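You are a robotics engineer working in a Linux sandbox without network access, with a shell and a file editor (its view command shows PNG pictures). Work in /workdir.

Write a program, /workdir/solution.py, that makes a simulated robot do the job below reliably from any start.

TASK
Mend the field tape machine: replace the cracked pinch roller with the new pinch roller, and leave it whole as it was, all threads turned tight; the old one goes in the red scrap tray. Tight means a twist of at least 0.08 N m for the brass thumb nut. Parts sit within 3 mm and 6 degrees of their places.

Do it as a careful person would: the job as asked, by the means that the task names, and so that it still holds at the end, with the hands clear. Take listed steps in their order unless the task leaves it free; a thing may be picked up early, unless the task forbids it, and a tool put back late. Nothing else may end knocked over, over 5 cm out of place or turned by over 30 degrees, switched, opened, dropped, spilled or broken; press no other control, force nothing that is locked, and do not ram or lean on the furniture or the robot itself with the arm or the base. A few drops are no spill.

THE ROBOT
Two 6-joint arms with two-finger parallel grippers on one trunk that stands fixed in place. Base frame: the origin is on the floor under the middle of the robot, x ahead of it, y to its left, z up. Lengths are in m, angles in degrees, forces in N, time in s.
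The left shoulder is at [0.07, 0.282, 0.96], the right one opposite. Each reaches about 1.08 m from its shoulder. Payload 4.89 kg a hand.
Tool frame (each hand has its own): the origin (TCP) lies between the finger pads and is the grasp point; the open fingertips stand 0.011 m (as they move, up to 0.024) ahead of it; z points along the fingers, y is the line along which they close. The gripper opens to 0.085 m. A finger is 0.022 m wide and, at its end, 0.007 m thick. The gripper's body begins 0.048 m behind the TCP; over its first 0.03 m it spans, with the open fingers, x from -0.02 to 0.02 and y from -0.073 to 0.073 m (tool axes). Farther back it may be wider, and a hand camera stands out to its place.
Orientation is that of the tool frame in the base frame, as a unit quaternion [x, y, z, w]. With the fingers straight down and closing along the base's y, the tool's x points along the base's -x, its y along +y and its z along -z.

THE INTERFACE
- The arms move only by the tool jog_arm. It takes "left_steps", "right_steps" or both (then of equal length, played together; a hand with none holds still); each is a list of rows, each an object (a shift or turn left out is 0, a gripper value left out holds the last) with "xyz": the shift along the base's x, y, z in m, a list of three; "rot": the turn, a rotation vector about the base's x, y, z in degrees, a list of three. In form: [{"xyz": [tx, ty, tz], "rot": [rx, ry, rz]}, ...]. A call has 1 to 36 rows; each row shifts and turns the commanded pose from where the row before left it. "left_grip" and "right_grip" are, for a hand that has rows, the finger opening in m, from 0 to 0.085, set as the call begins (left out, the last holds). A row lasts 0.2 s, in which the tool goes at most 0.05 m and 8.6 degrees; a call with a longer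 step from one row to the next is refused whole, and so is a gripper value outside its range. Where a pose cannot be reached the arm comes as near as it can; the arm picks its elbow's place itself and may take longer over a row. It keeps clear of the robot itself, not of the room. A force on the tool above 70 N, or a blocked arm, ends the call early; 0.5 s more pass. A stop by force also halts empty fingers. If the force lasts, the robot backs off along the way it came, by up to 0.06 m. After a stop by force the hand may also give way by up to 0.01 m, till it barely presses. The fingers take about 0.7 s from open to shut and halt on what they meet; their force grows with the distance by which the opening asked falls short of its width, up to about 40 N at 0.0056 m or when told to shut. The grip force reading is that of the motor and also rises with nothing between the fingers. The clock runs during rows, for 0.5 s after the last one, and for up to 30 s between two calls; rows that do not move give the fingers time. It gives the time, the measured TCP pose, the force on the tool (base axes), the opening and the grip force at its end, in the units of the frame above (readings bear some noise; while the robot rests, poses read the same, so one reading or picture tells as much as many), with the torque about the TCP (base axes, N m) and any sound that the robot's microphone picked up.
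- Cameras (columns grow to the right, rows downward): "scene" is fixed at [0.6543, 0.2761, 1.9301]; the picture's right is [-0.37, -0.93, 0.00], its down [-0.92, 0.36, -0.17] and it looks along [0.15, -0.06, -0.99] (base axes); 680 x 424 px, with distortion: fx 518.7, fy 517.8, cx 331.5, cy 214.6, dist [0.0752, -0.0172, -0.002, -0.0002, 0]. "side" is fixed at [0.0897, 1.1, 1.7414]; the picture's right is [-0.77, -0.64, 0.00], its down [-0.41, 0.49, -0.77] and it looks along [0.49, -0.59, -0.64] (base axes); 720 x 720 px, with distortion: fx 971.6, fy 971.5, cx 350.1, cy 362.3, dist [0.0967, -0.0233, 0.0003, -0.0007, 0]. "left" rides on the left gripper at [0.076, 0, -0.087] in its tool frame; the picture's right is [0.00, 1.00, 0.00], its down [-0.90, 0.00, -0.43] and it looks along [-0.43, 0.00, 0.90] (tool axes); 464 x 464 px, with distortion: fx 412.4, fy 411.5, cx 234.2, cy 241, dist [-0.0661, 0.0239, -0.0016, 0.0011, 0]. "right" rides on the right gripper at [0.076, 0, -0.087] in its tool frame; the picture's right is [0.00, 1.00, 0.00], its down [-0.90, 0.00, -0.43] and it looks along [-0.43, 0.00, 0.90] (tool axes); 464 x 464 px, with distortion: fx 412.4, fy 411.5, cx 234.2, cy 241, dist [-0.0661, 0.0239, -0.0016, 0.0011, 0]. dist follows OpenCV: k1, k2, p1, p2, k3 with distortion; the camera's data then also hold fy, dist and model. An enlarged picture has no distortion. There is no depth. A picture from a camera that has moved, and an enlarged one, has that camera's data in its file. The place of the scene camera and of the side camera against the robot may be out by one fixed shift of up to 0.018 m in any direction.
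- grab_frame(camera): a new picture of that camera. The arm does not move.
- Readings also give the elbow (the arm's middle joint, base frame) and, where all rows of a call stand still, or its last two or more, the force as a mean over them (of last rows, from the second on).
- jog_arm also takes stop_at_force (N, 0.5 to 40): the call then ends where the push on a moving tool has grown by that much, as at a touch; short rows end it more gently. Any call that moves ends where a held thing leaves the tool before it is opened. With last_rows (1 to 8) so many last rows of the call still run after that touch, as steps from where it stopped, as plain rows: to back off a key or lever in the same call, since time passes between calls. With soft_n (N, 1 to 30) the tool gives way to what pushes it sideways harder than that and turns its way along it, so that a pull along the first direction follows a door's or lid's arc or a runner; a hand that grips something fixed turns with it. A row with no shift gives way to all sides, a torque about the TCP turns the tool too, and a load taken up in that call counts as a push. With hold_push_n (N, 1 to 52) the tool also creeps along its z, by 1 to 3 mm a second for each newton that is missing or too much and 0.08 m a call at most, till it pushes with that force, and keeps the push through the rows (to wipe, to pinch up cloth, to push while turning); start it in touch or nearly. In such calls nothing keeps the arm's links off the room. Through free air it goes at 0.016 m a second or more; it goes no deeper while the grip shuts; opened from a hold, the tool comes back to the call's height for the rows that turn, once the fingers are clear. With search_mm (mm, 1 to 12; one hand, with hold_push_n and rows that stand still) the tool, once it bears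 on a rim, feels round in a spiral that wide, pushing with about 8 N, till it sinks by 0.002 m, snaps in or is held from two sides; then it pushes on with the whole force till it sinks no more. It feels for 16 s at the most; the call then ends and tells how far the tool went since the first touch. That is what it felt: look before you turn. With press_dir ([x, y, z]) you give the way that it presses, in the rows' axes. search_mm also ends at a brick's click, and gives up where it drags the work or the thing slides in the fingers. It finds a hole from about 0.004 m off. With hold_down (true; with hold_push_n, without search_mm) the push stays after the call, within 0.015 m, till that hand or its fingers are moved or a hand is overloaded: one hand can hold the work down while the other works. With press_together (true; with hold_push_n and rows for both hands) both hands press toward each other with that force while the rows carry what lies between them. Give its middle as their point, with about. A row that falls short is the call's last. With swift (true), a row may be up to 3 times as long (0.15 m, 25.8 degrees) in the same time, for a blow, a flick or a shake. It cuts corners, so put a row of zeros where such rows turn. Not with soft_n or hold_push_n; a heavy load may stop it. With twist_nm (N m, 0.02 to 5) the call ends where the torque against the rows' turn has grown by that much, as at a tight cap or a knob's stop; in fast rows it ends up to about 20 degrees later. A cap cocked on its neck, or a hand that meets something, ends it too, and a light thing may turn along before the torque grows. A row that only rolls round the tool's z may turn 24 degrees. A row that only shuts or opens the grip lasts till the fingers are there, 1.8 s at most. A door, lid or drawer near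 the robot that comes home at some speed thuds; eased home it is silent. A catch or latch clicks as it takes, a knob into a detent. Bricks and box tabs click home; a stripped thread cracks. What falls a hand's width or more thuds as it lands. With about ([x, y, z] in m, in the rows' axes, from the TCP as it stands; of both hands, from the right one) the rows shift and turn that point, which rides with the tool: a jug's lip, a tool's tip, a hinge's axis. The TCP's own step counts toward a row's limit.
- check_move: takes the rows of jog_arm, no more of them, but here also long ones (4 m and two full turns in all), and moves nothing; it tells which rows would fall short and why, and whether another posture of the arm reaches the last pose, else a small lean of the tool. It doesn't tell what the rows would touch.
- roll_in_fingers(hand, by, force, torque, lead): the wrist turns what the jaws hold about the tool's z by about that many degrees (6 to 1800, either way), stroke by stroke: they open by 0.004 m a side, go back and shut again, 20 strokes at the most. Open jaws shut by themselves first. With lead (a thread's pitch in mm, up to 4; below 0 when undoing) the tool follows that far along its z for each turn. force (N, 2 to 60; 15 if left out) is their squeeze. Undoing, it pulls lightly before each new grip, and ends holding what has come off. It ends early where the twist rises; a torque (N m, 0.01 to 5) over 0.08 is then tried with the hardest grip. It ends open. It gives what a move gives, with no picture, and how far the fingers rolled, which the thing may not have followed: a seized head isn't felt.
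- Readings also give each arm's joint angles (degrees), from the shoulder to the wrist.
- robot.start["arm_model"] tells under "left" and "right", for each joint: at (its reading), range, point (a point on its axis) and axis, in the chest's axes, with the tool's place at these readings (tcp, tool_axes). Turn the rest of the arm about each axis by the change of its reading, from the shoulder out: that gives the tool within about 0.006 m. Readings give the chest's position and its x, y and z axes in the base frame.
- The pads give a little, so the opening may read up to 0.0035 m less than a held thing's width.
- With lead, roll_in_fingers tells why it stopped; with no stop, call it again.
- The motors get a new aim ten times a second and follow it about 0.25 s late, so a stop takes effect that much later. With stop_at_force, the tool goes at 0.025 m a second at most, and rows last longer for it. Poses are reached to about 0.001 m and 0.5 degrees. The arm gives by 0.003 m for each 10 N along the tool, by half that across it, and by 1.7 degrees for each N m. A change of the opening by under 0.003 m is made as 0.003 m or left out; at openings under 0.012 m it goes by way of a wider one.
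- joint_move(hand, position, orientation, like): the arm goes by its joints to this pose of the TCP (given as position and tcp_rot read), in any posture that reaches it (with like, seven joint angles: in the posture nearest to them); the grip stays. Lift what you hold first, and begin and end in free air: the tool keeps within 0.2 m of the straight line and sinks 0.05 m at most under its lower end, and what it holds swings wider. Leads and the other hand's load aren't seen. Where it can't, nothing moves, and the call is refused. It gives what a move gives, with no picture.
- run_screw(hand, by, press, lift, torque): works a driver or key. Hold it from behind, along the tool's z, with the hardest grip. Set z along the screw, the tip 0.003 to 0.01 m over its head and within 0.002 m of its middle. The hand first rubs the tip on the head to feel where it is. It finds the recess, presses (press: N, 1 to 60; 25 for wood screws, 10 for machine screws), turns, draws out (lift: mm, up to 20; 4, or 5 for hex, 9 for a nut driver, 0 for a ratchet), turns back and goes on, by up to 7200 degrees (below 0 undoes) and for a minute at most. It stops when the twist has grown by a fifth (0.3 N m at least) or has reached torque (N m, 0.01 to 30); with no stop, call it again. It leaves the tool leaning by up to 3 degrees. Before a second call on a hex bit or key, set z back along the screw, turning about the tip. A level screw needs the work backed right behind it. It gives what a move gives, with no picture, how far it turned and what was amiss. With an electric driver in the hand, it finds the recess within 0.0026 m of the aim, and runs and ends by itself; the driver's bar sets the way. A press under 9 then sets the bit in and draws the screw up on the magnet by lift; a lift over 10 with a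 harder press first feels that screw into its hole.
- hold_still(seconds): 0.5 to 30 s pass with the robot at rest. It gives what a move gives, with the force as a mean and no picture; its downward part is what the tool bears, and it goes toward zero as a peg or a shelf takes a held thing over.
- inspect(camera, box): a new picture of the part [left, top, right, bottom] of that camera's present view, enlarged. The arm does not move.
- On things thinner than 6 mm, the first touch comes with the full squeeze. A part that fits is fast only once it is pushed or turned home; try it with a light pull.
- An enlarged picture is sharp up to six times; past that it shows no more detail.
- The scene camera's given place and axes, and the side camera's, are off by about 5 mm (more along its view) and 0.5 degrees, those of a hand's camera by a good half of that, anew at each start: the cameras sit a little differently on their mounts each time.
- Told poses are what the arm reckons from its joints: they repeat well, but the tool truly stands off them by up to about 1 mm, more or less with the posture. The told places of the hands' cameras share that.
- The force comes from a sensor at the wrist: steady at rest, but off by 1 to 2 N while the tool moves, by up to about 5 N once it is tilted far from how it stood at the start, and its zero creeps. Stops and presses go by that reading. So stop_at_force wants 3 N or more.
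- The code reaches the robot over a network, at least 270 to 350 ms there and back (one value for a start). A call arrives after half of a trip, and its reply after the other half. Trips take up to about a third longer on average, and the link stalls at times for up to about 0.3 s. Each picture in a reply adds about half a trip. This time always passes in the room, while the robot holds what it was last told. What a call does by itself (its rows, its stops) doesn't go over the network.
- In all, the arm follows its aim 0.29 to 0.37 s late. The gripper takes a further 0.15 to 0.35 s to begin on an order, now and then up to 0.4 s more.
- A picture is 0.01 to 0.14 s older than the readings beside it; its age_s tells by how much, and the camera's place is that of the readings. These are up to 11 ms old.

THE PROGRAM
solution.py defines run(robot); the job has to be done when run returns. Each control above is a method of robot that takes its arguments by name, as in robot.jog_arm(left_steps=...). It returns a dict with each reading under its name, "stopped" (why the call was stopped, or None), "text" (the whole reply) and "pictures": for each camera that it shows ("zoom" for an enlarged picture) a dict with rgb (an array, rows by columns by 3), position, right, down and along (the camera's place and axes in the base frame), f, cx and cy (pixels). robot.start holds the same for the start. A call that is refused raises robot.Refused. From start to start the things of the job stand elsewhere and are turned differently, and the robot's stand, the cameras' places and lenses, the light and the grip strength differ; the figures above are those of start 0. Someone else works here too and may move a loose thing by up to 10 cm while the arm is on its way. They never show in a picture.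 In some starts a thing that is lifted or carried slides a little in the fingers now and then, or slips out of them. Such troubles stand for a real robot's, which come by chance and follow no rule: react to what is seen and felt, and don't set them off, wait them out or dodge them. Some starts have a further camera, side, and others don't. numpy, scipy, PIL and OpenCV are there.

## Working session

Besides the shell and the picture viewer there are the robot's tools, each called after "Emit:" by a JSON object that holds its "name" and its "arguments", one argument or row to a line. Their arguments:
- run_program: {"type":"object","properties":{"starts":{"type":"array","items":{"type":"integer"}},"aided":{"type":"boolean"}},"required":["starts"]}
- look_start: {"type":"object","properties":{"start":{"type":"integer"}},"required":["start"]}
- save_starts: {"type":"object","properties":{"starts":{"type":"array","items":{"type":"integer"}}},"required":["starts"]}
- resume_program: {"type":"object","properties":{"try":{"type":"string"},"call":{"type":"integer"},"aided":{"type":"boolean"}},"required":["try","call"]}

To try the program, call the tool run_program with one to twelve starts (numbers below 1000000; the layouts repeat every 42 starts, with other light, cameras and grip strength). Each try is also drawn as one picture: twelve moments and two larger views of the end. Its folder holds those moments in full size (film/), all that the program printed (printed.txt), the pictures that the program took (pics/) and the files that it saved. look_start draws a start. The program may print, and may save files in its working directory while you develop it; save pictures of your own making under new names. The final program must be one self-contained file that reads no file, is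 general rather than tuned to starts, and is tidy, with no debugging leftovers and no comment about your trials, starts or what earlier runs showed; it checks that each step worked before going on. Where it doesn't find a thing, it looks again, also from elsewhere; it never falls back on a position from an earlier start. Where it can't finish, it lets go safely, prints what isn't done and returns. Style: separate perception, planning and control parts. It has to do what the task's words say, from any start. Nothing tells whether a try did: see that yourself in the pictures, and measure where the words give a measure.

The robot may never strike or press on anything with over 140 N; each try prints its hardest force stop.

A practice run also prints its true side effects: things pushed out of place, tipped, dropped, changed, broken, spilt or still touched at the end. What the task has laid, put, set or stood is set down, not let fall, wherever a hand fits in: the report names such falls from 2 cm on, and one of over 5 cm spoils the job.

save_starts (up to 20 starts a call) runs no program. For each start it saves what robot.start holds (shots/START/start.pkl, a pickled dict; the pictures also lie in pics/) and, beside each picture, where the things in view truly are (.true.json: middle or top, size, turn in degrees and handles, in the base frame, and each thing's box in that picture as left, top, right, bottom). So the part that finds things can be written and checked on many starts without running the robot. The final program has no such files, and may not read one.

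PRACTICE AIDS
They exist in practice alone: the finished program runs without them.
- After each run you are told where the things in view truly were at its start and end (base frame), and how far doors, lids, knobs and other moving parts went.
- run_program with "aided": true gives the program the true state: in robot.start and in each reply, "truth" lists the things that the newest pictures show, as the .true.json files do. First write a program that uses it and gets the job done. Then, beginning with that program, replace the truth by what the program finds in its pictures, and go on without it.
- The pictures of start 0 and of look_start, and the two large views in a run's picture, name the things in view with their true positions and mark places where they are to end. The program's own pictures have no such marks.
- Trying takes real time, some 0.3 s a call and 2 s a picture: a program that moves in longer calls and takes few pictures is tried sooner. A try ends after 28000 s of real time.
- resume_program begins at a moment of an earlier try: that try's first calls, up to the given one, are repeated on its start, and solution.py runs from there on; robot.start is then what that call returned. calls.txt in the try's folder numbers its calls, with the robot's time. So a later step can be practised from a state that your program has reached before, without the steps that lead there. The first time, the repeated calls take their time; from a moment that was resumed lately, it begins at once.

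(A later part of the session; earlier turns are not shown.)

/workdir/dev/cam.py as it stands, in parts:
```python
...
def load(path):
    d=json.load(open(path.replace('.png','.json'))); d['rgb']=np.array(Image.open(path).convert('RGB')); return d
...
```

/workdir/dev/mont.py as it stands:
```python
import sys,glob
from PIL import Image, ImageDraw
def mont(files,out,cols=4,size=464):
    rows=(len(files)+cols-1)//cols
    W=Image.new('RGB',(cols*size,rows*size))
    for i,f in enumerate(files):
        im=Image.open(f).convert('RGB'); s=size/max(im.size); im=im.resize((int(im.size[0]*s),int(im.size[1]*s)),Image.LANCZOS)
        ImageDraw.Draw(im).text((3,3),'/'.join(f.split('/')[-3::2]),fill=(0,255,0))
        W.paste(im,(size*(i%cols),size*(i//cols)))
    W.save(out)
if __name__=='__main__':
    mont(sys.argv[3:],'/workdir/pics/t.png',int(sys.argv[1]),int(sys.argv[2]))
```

View /workdir/pics/t1.png

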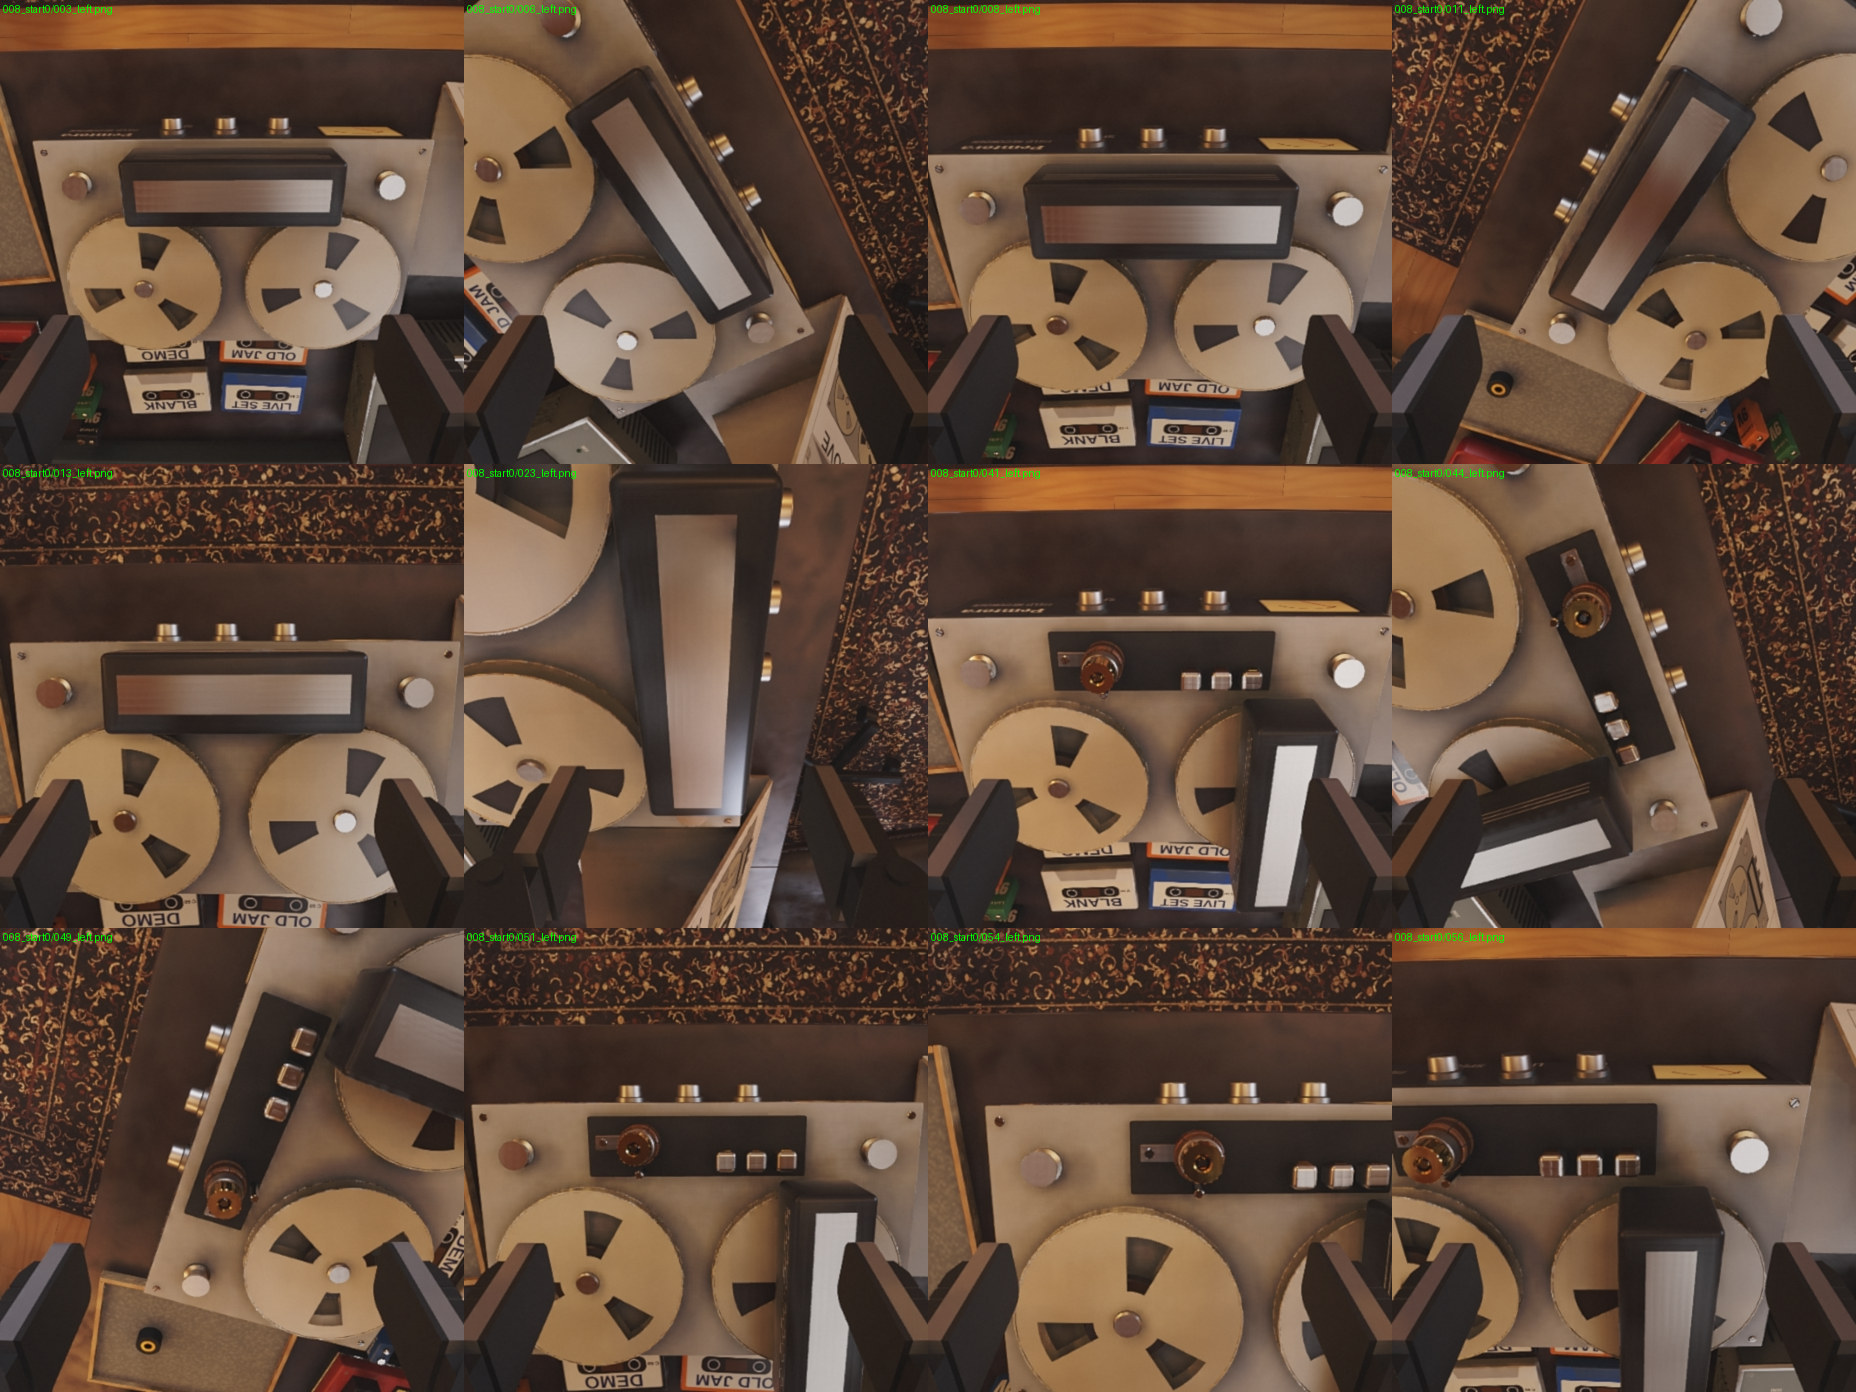

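View /workdir/pics/t.png

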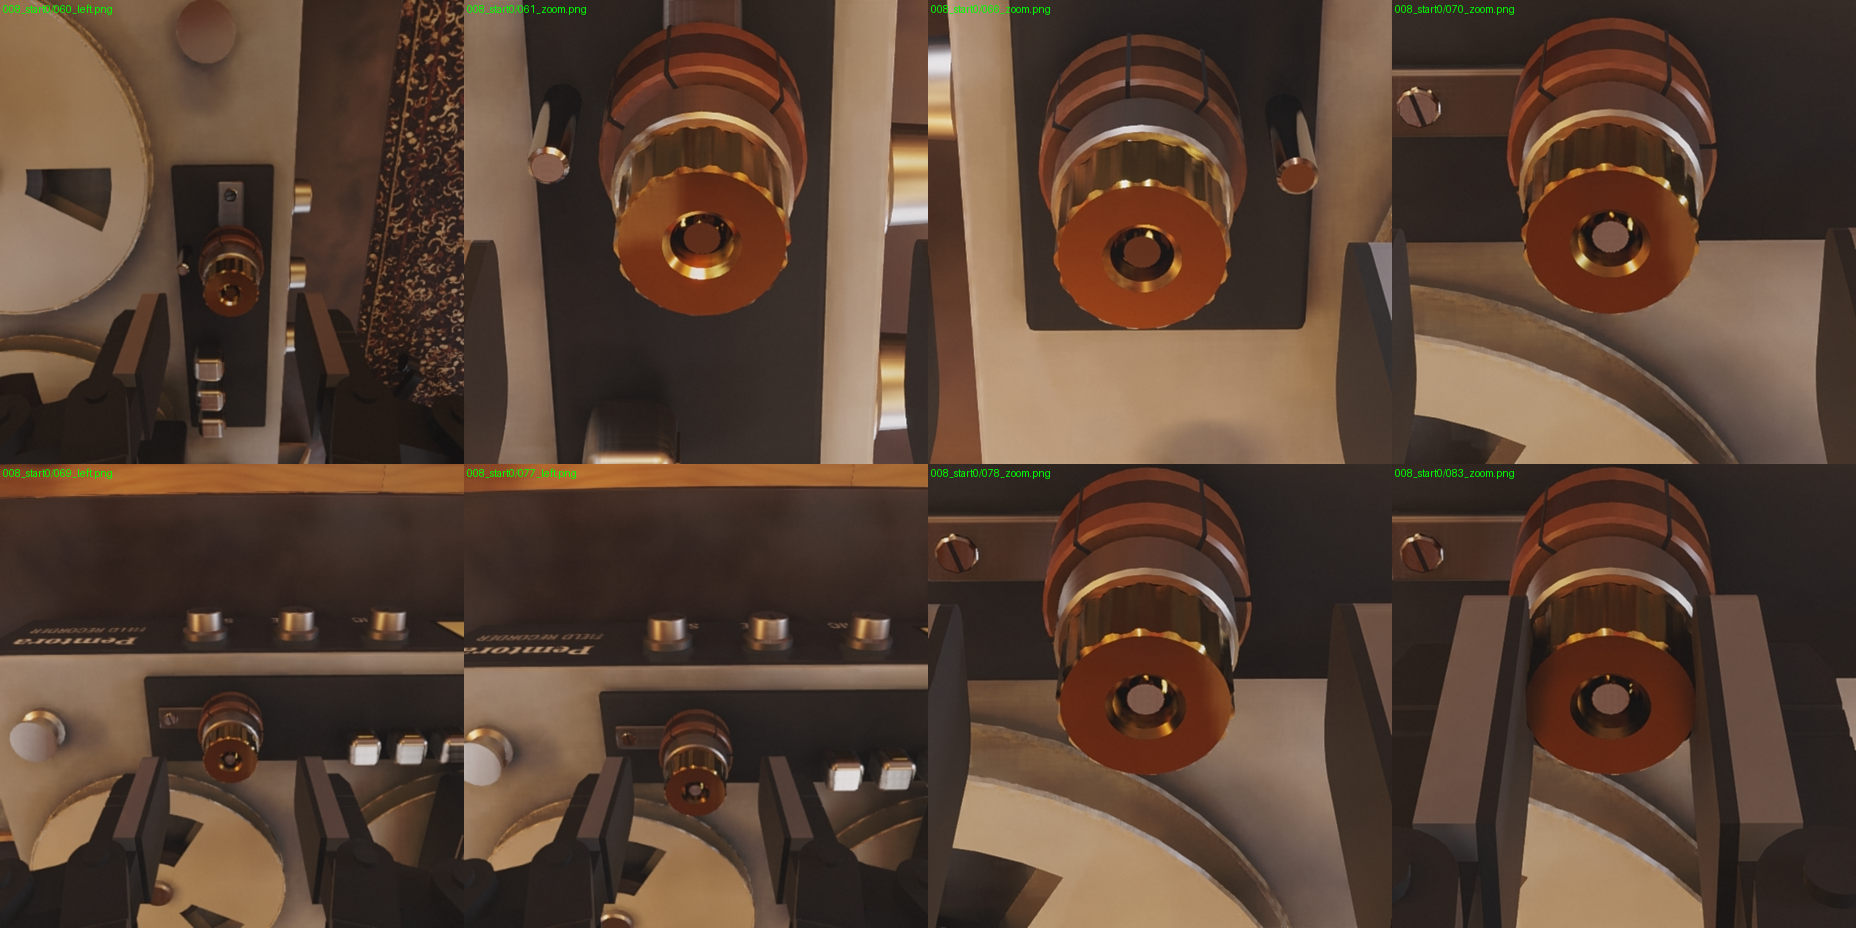

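```bash
cd /workdir; ls runs/010_start0/pics/*zoom.png runs/011_start0/pics/*zoom.png; python3 dev/mont.py 4 464 $(ls runs/010_start0/pics/*zoom.png | tail -16); cat runs/010_start0/pics/$(ls runs/010_start0/pics | grep left.json | tail -1); cat runs/010_start0/pics/$(ls runs/010_start0/pics | grep zoom.json | tail -1); python3 -c "
import pickle
s=pickle.load(open('shots/0/start.pkl','rb'))
print(s.keys()); print({k:v for k,v in s['pictures']['left'].items() if k!='rgb'}); print(s['arm_model'])"
```

```text
runs/010_start0/pics/108_zoom.png
runs/010_start0/pics/112_zoom.png
runs/010_start0/pics/117_zoom.png
runs/010_start0/pics/120_zoom.png
runs/010_start0/pics/126_zoom.png
runs/010_start0/pics/130_zoom.png
runs/010_start0/pics/135_zoom.png
runs/010_start0/pics/141_zoom.png
runs/010_start0/pics/149_zoom.png
runs/010_start0/pics/152_zoom.png
runs/010_start0/pics/155_zoom.png
runs/010_start0/pics/157_zoom.png
runs/010_start0/pics/160_zoom.png
runs/010_start0/pics/166_zoom.png
runs/010_start0/pics/170_zoom.png
runs/010_start0/pics/174_zoom.png
runs/011_start0/pics/207_zoom.png
runs/011_start0/pics/228_zoom.png
runs/011_start0/pics/236_zoom.png
runs/011_start0/pics/240_zoom.png
runs/011_start0/pics/255_zoom.png
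{"position": [0.73, 0.1679, 0.9905], "right": [0.0027, 1.0, 0.0014], "down": [0.9031, -0.003, 0.4295], "along": [0.4295, 0.0001, -0.9031], "f": 412.4, "cx": 234.2, "cy": 241.0, "fy": 411.5, "dist": [-0.0661, 0.0239, -0.0016, 0.0011, 0], "model": "radial", "age_s": 0.036}{"position": [0.73, 0.1678, 0.9905], "right": [0.0028, 1.0, 0.0014], "down": [0.9031, -0.0031, 0.4295], "along": [0.4295, 0.0001, -0.9031], "f": 1166.8, "cx": 222.7, "cy": -19.8, "age_s": 0.047}dict_keys(['stopped', 'text', 't', 'left_position', 'left_tcp_rot', 'left_contact_force', 'left_moment', 'left_opening', 'left_gripper_force', 'left_joint angles', 'left_elbow', 'right_position', 'right_tcp_rot', 'right_contact_force', 'right_moment', 'right_opening', 'right_gripper_force', 'right_joint angles', 'right_elbow', 'chest position', 'chest axes', 'pictures', 'arm_model'])
{'position': array([0.4995, 0.3231, 1.2117]), 'right': array([4.e-04, 1.e+00, 0.e+00]), 'down': array([ 9.023e-01, -3.000e-04,  4.312e-01]), 'along': array([ 4.312e-01, -1.000e-04, -9.023e-01]), 'f': 412.4, 'cx': 234.2, 'cy': 241.0, 'fy': 411.5, 'dist': array([-0.0661,  0.0239, -0.0016,  0.0011,  0.    ]), 'model': 'radial', 'age_s': 0.023}
{'left': {'at': [-4.25, 2.32, 0.01, 90.18, 92.5, 89.99, -4.24], 'range': [[-170.0, 170.0], [-95.0, 112.0], [0.0, 0.0], [2.0, 164.0], [-66.0, 273.0], [-170.0, 170.0], [-175.0, 175.0]], 'point': [[0.06, 0.42, 0.0], [0.0702, 0.2824, 0.0], [0.0702, 0.2824, 0.0], [0.0776, 0.4143, 0.4247], [0.4682, 0.4433, 0.4076], [0.4776, 0.3166, 0.4076], [0.5773, 0.324, 0.3076]], 'axis': [[0.0, 0.0, -1.0], [-0.074, 0.9973, 0.0], [0.0, 0.0, 0.0], [-0.074, 0.9973, 0.0], [0.074, -0.9973, 0.0], [0.9973, 0.074, 0.0002], [-0.0002, 0.0001, 1.0]], 'slides': [False, False, False, False, False, False, False], 'tcp': [0.5774, 0.324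, 0.1656], 'tool_axes': [[-1.0, -0.0001, -0.0002], [-0.0001, 1.0, -0.0001], [0.0002, -0.0001, -1.0]]}, 'right': {'at': [15.93, 6.74, 0.0, 89.89, 96.71, 89.94, 15.96], 'range': [[-170.0, 170.0], [-95.0, 112.0], [0.0, 0.0], [2.0, 164.0], [-66.0, 273.0], [-170.0, 170.0], [-175.0, 175.0]], 'point': [[0.06, -0.42, 0.0], [0.0221, -0.2873, 0.0], [0.0221, -0.2873, 0.0], [0.106, -0.3996, 0.4221], [0.4804, -0.2927, 0.3769], [0.4456, -0.1706, 0.3769], [0.5418, -0.143, 0.277]], 'axis': [[0.0, 0.0, 1.0], [-0.2745, 0.9616, 0.0], [0.0, 0.0, 0.0], [-0.2745, 0.9616, 0.0], [0.2745, -0.9616, 0.0], [-0.9616, -0.2745, -0.0015], [0.0011, 0.0014, -1.0]], 'slides': [False, False, False, False, False, False, False], 'tcp': [0.542, -0.1428, 0.135], 'tool_axes': [[-1.0, 0.0004, -0.0011], [0.0004, 1.0, 0.0014], [0.0011, 0.0014, -1.0]]}}
```

View /workdir/pics/t.png

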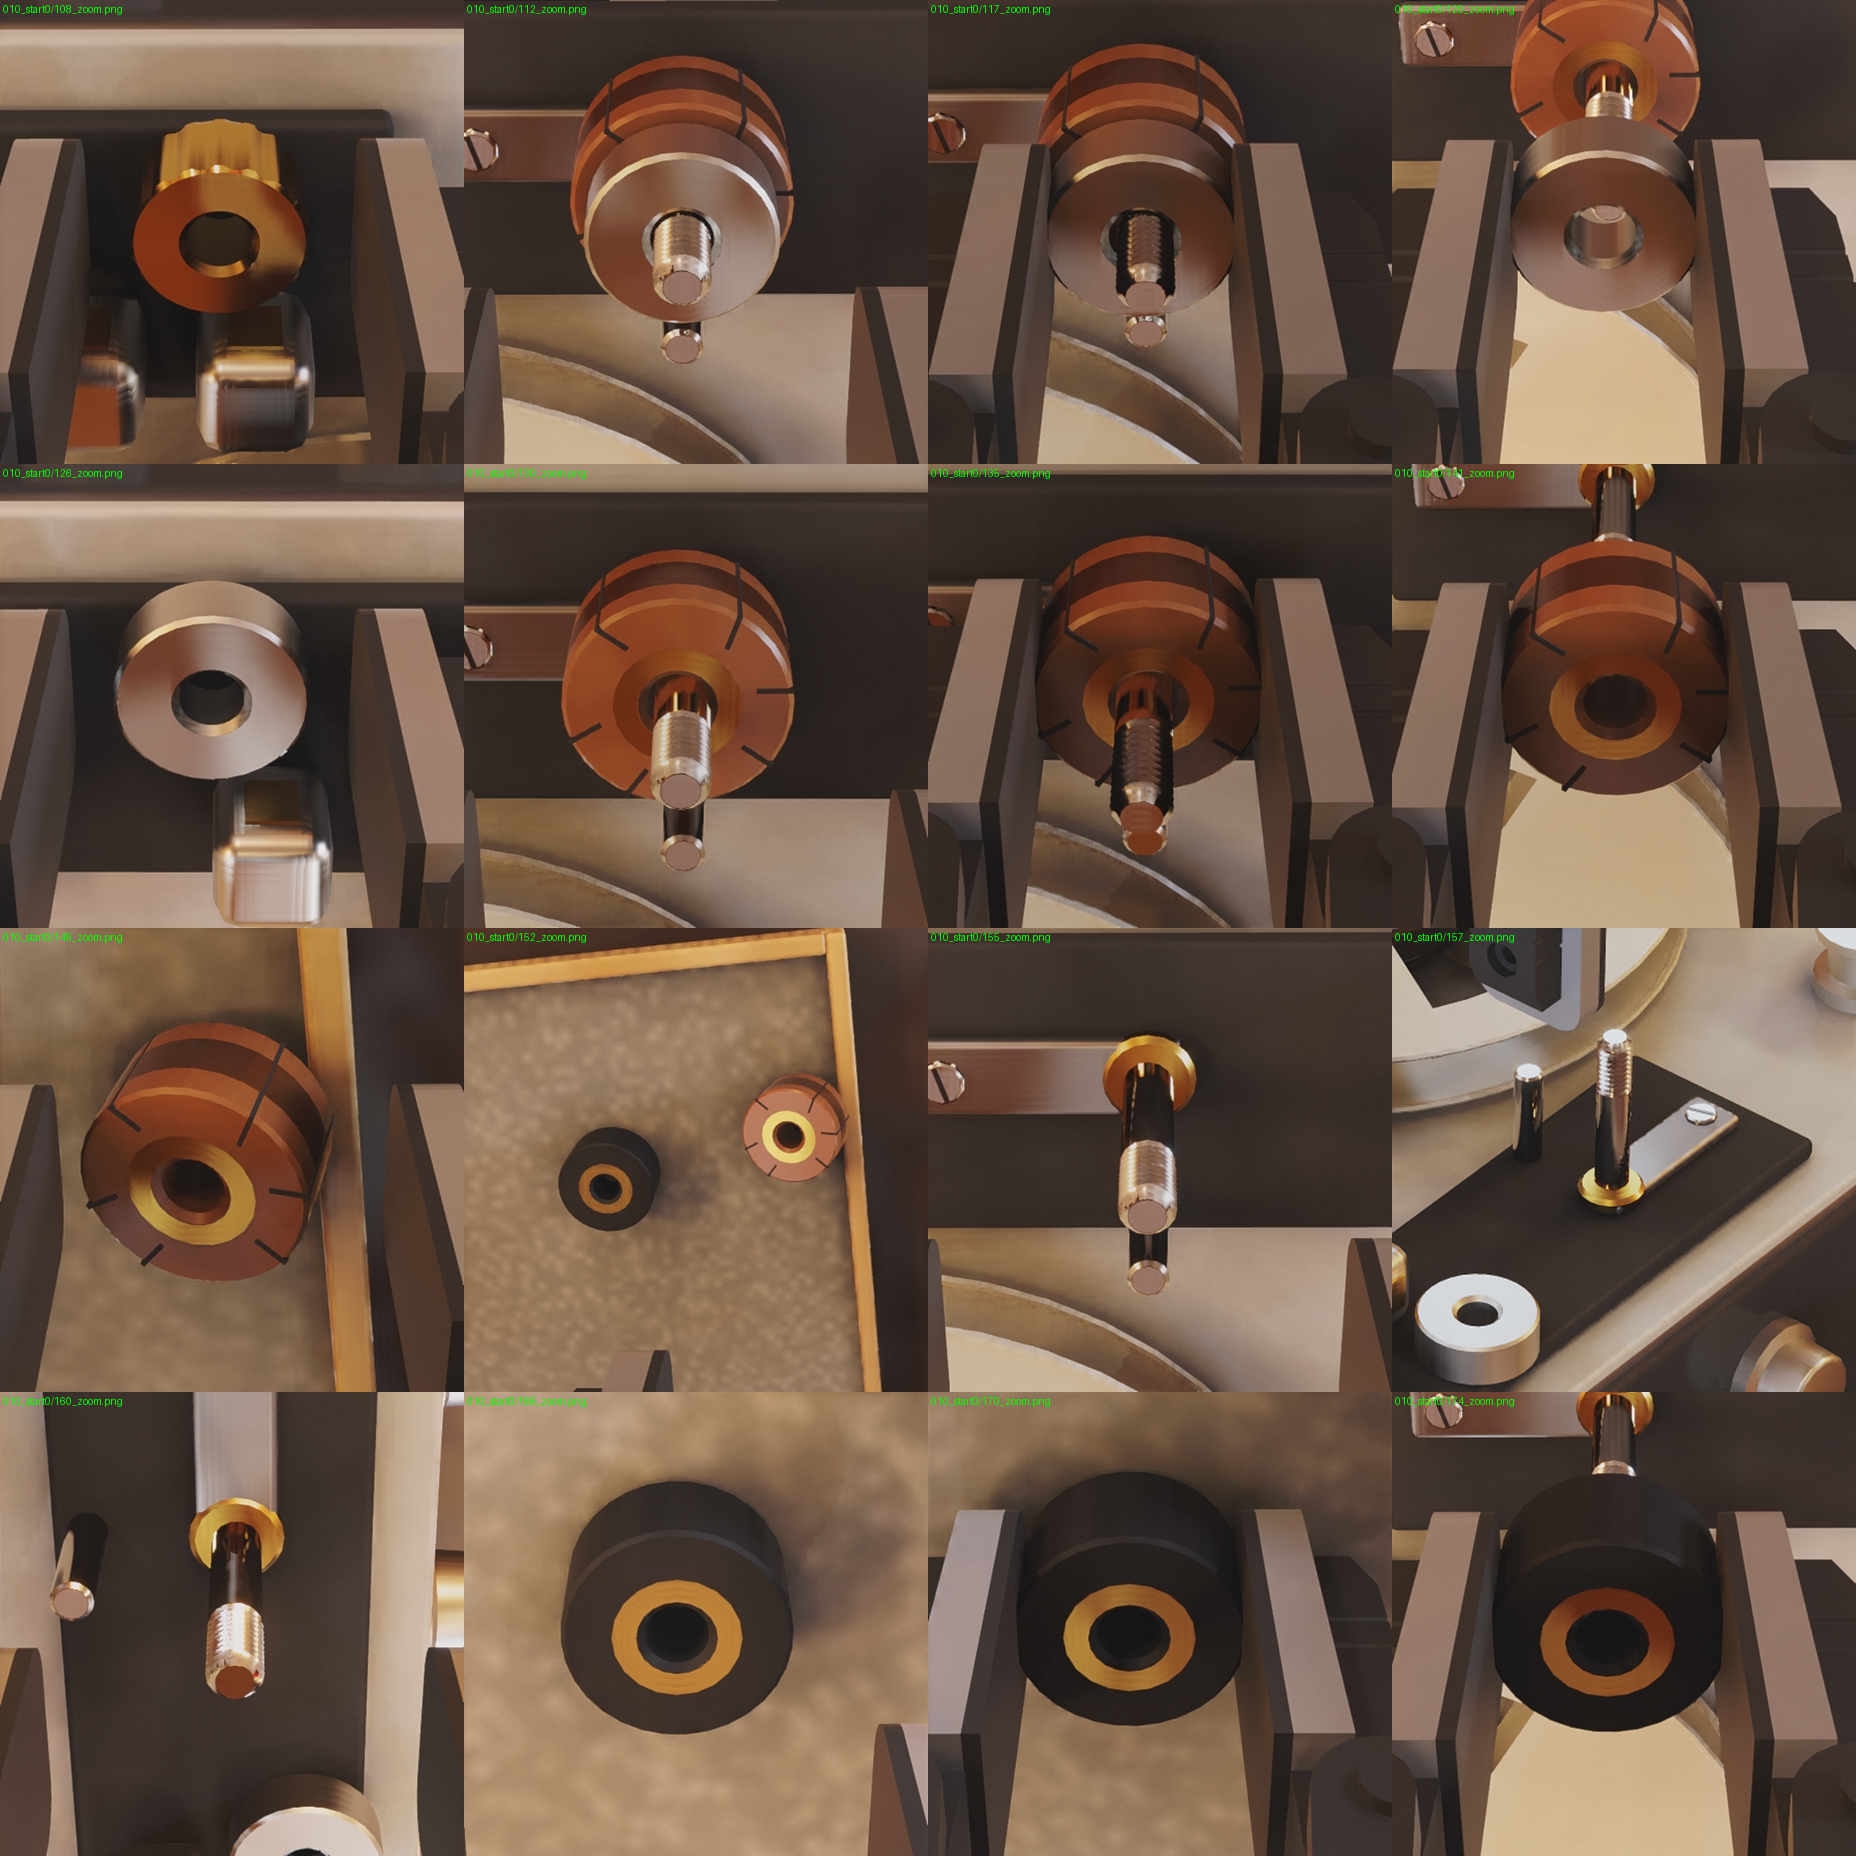

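```bash
cd /workdir; cat > dev/layouts.py <<'E'
import json,glob,numpy as np,pickle
def things(s):
    d={}
    for f in glob.glob(f'/workdir/shots/{s}/pics/*.true.json'):
        for t in json.load(open(f))['things']: d[t['name']]=t
    return d
if __name__=='__main__':
    for s in range(44):
        d=things(s); st=pickle.load(open(f'/workdir/shots/{s}/start.pkl','rb'))
        c=np.array(d['head cover']['centre']) if 'head cover' in d else None
        r=d.get('new pinch roller',{}).get('centre'); t=d.get('spare roller tray')
        rel=None
        if t and r:
            tc=np.array(t.get('centre',t.get('top'))); a=np.radians(t['yaw']); v=np.array(r)-tc
            rel=np.round([v[0]*np.cos(a)+v[1]*np.sin(a),-v[0]*np.sin(a)+v[1]*np.cos(a)],3)
        print(s,c,None if r is None or c is None else np.round(np.array(r)-[c[0],c[1],0],3), None if not t else (np.round(tc-[c[0],c[1],0],3),t['yaw'],t['size']),rel,st['left_position'],st['right_position'],st['chest position'])
E
python3 dev/layouts.py; python3 dev/mont.py 3 464 runs/008_start0/pics/027_left.png runs/008_start0/pics/037_left.png $(ls runs/012_start0/pics/*left.png | tail -4)
```

```text
0 [0.811 0.205 0.853] [-0.005 -0.268  0.768] None None [0.5776, 0.324, 1.1257] [0.542, -0.1428, 1.0952] [-0.0001, -0.0001, 0.9602]
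1 [0.761 0.205 0.853] [ 0.002 -0.315  0.768] (array([ 0.042, -0.267,  0.761]), -89.0, [0.15, 0.2, 0.012]) [ 0.047 -0.041] [0.6174, 0.3642, 1.159] [0.5255, -0.1952, 1.0528] [0.0, -0.0, 0.9599]
2 [0.861 0.255 0.853] [ 0.077 -0.324  0.768] None None [0.6694, 0.3651, 1.0607] [0.5395, -0.152, 1.1559] [0.0001, 0.0, 0.96]
3 [0.811 0.255 0.853] [ 0.046 -0.301  0.768] None None [0.4876, 0.2771, 1.1347] [0.5443, -0.1333, 1.0942] [-0.0001, -0.0001, 0.9601]
4 [0.711 0.205 0.853] [ 0.118 -0.293  0.768] (array([ 0.049, -0.264,  0.761]), -91.0, [0.15, 0.2, 0.012]) [0.028 0.069] [0.5512, 0.3711, 1.0935] [0.5464, -0.1232, 1.1156] [-0.0001, 0.0, 0.9599]
5 [0.811 0.155 0.853] [ 0.024 -0.225  0.768] None None [0.6452, 0.3303, 1.0942] [0.5382, -0.1568, 1.1556] [-0.0, 0.0, 0.96]
6 [0.761 0.205 0.853] [ 0.027 -0.321  0.768] None None [0.5781, 0.374, 1.0977] [0.5457, -0.1286, 1.1472] [-0.0001, -0.0001, 0.9598]
7 [0.761 0.205 0.853] [-0.02  -0.254  0.768] None None [0.5642, 0.3383, 1.067] [0.5318, -0.1773, 1.0947] [0.0, 0.0001, 0.96]
8 [0.811 0.205 0.853] [ 0.033 -0.208  0.768] None None [0.6308, 0.4124, 1.0954] [0.5301, -0.1811, 1.1454] [-0.0001, 0.0, 0.96]
9 [0.761 0.305 0.853] [-0.004 -0.232  0.768] (array([ 0.059, -0.26 ,  0.761]), -91.0, [0.15, 0.2, 0.012]) [-0.027 -0.063] [0.6503, 0.3979, 1.1217] [0.557, -0.0615, 1.0735] [-0.0, -0.0001, 0.96]
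10 [0.811 0.305 0.853] [ 0.135 -0.281  0.768] None None [0.4713, 0.3016, 1.1258] [0.5504, -0.1049, 1.1009] [0.0001, 0.0001, 0.96]
11 [0.761 0.255 0.853] [ 0.117 -0.234  0.768] None None [0.5578, 0.284, 1.0826] [0.5342, -0.1682, 1.0899] [0.0, -0.0, 0.96]
12 [0.861 0.255 0.853] [ 0.083 -0.208  0.768] None None [0.6247, 0.308, 1.1225] [0.5428, -0.1388, 1.0855] [0.0, -0.0001, 0.96]
13 [0.861 0.155 0.853] [ 0.066 -0.263  0.768] None None [0.5067, 0.2399, 1.0851] [0.5235, -0.1988, 1.087] [-0.0001, 0.0002, 0.9602]
14 [0.861 0.305 0.853] [ 0.12  -0.267  0.768] None None [0.52, 0.3012, 1.1268] [0.5397, -0.1508, 1.0799] [0.0, -0.0001, 0.9601]
15 [0.761 0.255 0.853] [ 0.009 -0.288  0.768] (array([ 0.031, -0.275,  0.761]), -92.0, [0.15, 0.2, 0.012]) [ 0.014 -0.022] [0.6199, 0.476, 1.1076] [0.6285, -0.2145, 1.0749] [0.0002, -0.0001, 0.96]
16 [0.761 0.205 0.853] [ 0.03  -0.285  0.768] None None [0.6555, 0.3871, 1.0667] [0.5389, -0.1544, 1.1491] [0.0, -0.0, 0.9599]
17 [0.761 0.255 0.853] [ 0.124 -0.241  0.768] None None [0.5758, 0.301, 1.068] [0.5459, -0.128, 1.1453] [-0.0, -0.0, 0.96]
18 [0.811 0.255 0.853] [-0.01  -0.265  0.768] None None [0.6447, 0.4147, 1.066] [0.5455, -0.1277, 1.1263] [0.0002, -0.0001, 0.9602]
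19 [0.861 0.305 0.853] [ 0.131 -0.288  0.768] None None [0.5029, 0.357, 1.1004] [0.5546, -0.0811, 1.1192] [0.0001, 0.0002, 0.9599]
20 [0.711 0.205 0.853] [ 0.06  -0.232  0.768] (array([ 0.055, -0.264,  0.761]), -94.0, [0.15, 0.2, 0.012]) [-0.032  0.003] [0.6506, 0.3726, 1.0867] [0.5355, -0.1649, 1.1145] [-0.0, -0.0, 0.9601]
21 [0.861 0.105 0.853] [ 0.012 -0.323  0.768] None None [0.5396, 0.1511, 1.0774] [0.5744, -0.307, 1.1257] [0.0003, -0.0001, 0.9598]
22 [0.861 0.155 0.853] [ 0.088 -0.317  0.768] None None [0.5949, 0.2208, 1.121] [0.5181, -0.2137, 1.1509] [-0.0001, -0.0, 0.9602]
23 [0.811 0.155 0.853] [-0.003 -0.309  0.768] None None [0.643, 0.3581, 1.1032] [0.5261, -0.1939, 1.1466] [-0.0, -0.0001, 0.9599]
24 [0.761 0.155 0.853] [ 0.118 -0.227  0.768] None None [0.5219, 0.2052, 1.1236] [0.5085, -0.2368, 1.137] [0.0, -0.0001, 0.9601]
25 [0.861 0.205 0.853] [-0.071 -0.006  0.762] None None [0.6288, 0.396, 1.0876] [0.5363, -0.1632, 1.1107] [-0.0001, -0.0, 0.9601]
26 [0.811 0.305 0.853] [ 0.062 -0.324  0.768] (array([ 0.046, -0.278,  0.761]), -89.0, [0.15, 0.2, 0.012]) [0.046 0.015] [0.5054, 0.3867, 1.1179] [0.6101, -0.13, 1.0645] [0.0001, -0.0001, 0.96]
27 [0.711 0.155 0.853] [ 0.118 -0.311  0.768] None None [0.5937, 0.2809, 1.0954] [0.505, -0.2424, 1.1262] [-0.0001, -0.0001, 0.9601]
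28 [0.811 0.205 0.853] [-0.024 -0.225  0.768] None None [0.5945, 0.3564, 1.126] [0.5185, -0.2123, 1.1298] [-0.0, -0.0001, 0.96]
29 [0.811 0.155 0.853] [ 0.122 -0.228  0.768] (array([ 0.057, -0.265,  0.761]), -91.0, [0.15, 0.2, 0.012]) [-0.038  0.064] [0.5455, 0.2749, 1.1106] [0.6129, -0.2407, 1.0536] [0.0, -0.0, 0.9601]
30 [0.811 0.205 0.853] [ 0.125 -0.221  0.768] None None [0.5696, 0.3301, 1.0614] [0.5767, -0.2233, 1.1124] [-0.0, 0.0002, 0.96]
31 [0.761 0.155 0.853] [ 0.046 -0.23   0.768] None None [0.5498, 0.3088, 1.0514] [0.5359, -0.1651, 1.1345] [0.0, 0.0, 0.96]
32 [0.761 0.255 0.853] [ 0.126 -0.308  0.768] (array([ 0.046, -0.268,  0.761]), -94.0, [0.15, 0.2, 0.012]) [0.034 0.083] [0.5272, 0.39, 1.0638] [0.5411, -0.1453, 1.0776] [-0.0002, -0.0, 0.9598]
33 [0.811 0.205 0.853] [ 0.105 -0.253  0.768] None None [0.6331, 0.2783, 1.1005] [0.5831, -0.2039, 1.1147] [0.0002, -0.0, 0.96]
34 [0.861 0.255 0.853] [ 0.11  -0.276  0.768] None None [0.6447, 0.4091, 1.0748] [0.5436, -0.1364, 1.1264] [0.0001, 0.0001, 0.9599]
35 [0.861 0.255 0.853] [ 0.121 -0.236  0.768] None None [0.5516, 0.3383, 1.0983] [0.5743, -0.1815, 1.139] [-0.0, -0.0001, 0.9602]
36 [0.761 0.105 0.853] [ 0.128 -0.31   0.768] (array([ 0.047, -0.276,  0.761]), -92.0, [0.15, 0.2, 0.012]) [0.031 0.082] [0.5393, 0.1543, 1.0685] [0.6351, -0.3148, 1.0668] [-0.0002, -0.0001, 0.9598]
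37 [0.761 0.305 0.853] [ 0.043 -0.313  0.768] None None [0.5625, 0.3718, 1.0638] [0.4726, -0.0407, 1.1372] [0.0, 0.0001, 0.9601]
38 [0.761 0.305 0.853] [ 0.031 -0.208  0.768] None None [0.5042, 0.3228, 1.0522] [0.473, -0.0332, 1.1176] [-0.0, -0.0, 0.96]
39 [0.811 0.205 0.853] [ 0.059 -0.219  0.768] None None [0.6712, 0.4267, 1.0984] [0.5186, -0.2123, 1.1248] [-0.0, -0.0, 0.9601]
40 [0.811 0.155 0.853] [ 0.05  -0.275  0.768] None None [0.5815, 0.3242, 1.0567] [0.5295, -0.1841, 1.0654] [-0.0, 0.0, 0.9598]
41 [0.811 0.255 0.853] [ 0.018 -0.312  0.768] None None [0.5856, 0.2886, 1.0602] [0.5487, -0.1134, 1.1436] [-0.0001, -0.0002, 0.96]
42 [0.811 0.205 0.853] [-0.005 -0.268  0.768] None None [0.4755, 0.2968, 1.1551] [0.5427, -0.1401, 1.099] [0.0, 0.0, 0.96]
43 [0.761 0.205 0.853] [ 0.002 -0.315  0.768] (array([ 0.042, -0.267,  0.761]), -89.0, [0.15, 0.2, 0.012]) [ 0.047 -0.041] [0.5437, 0.36, 1.1185] [0.5423, -0.1414, 1.1016] [0.0001, -0.0001, 0.9601]
```

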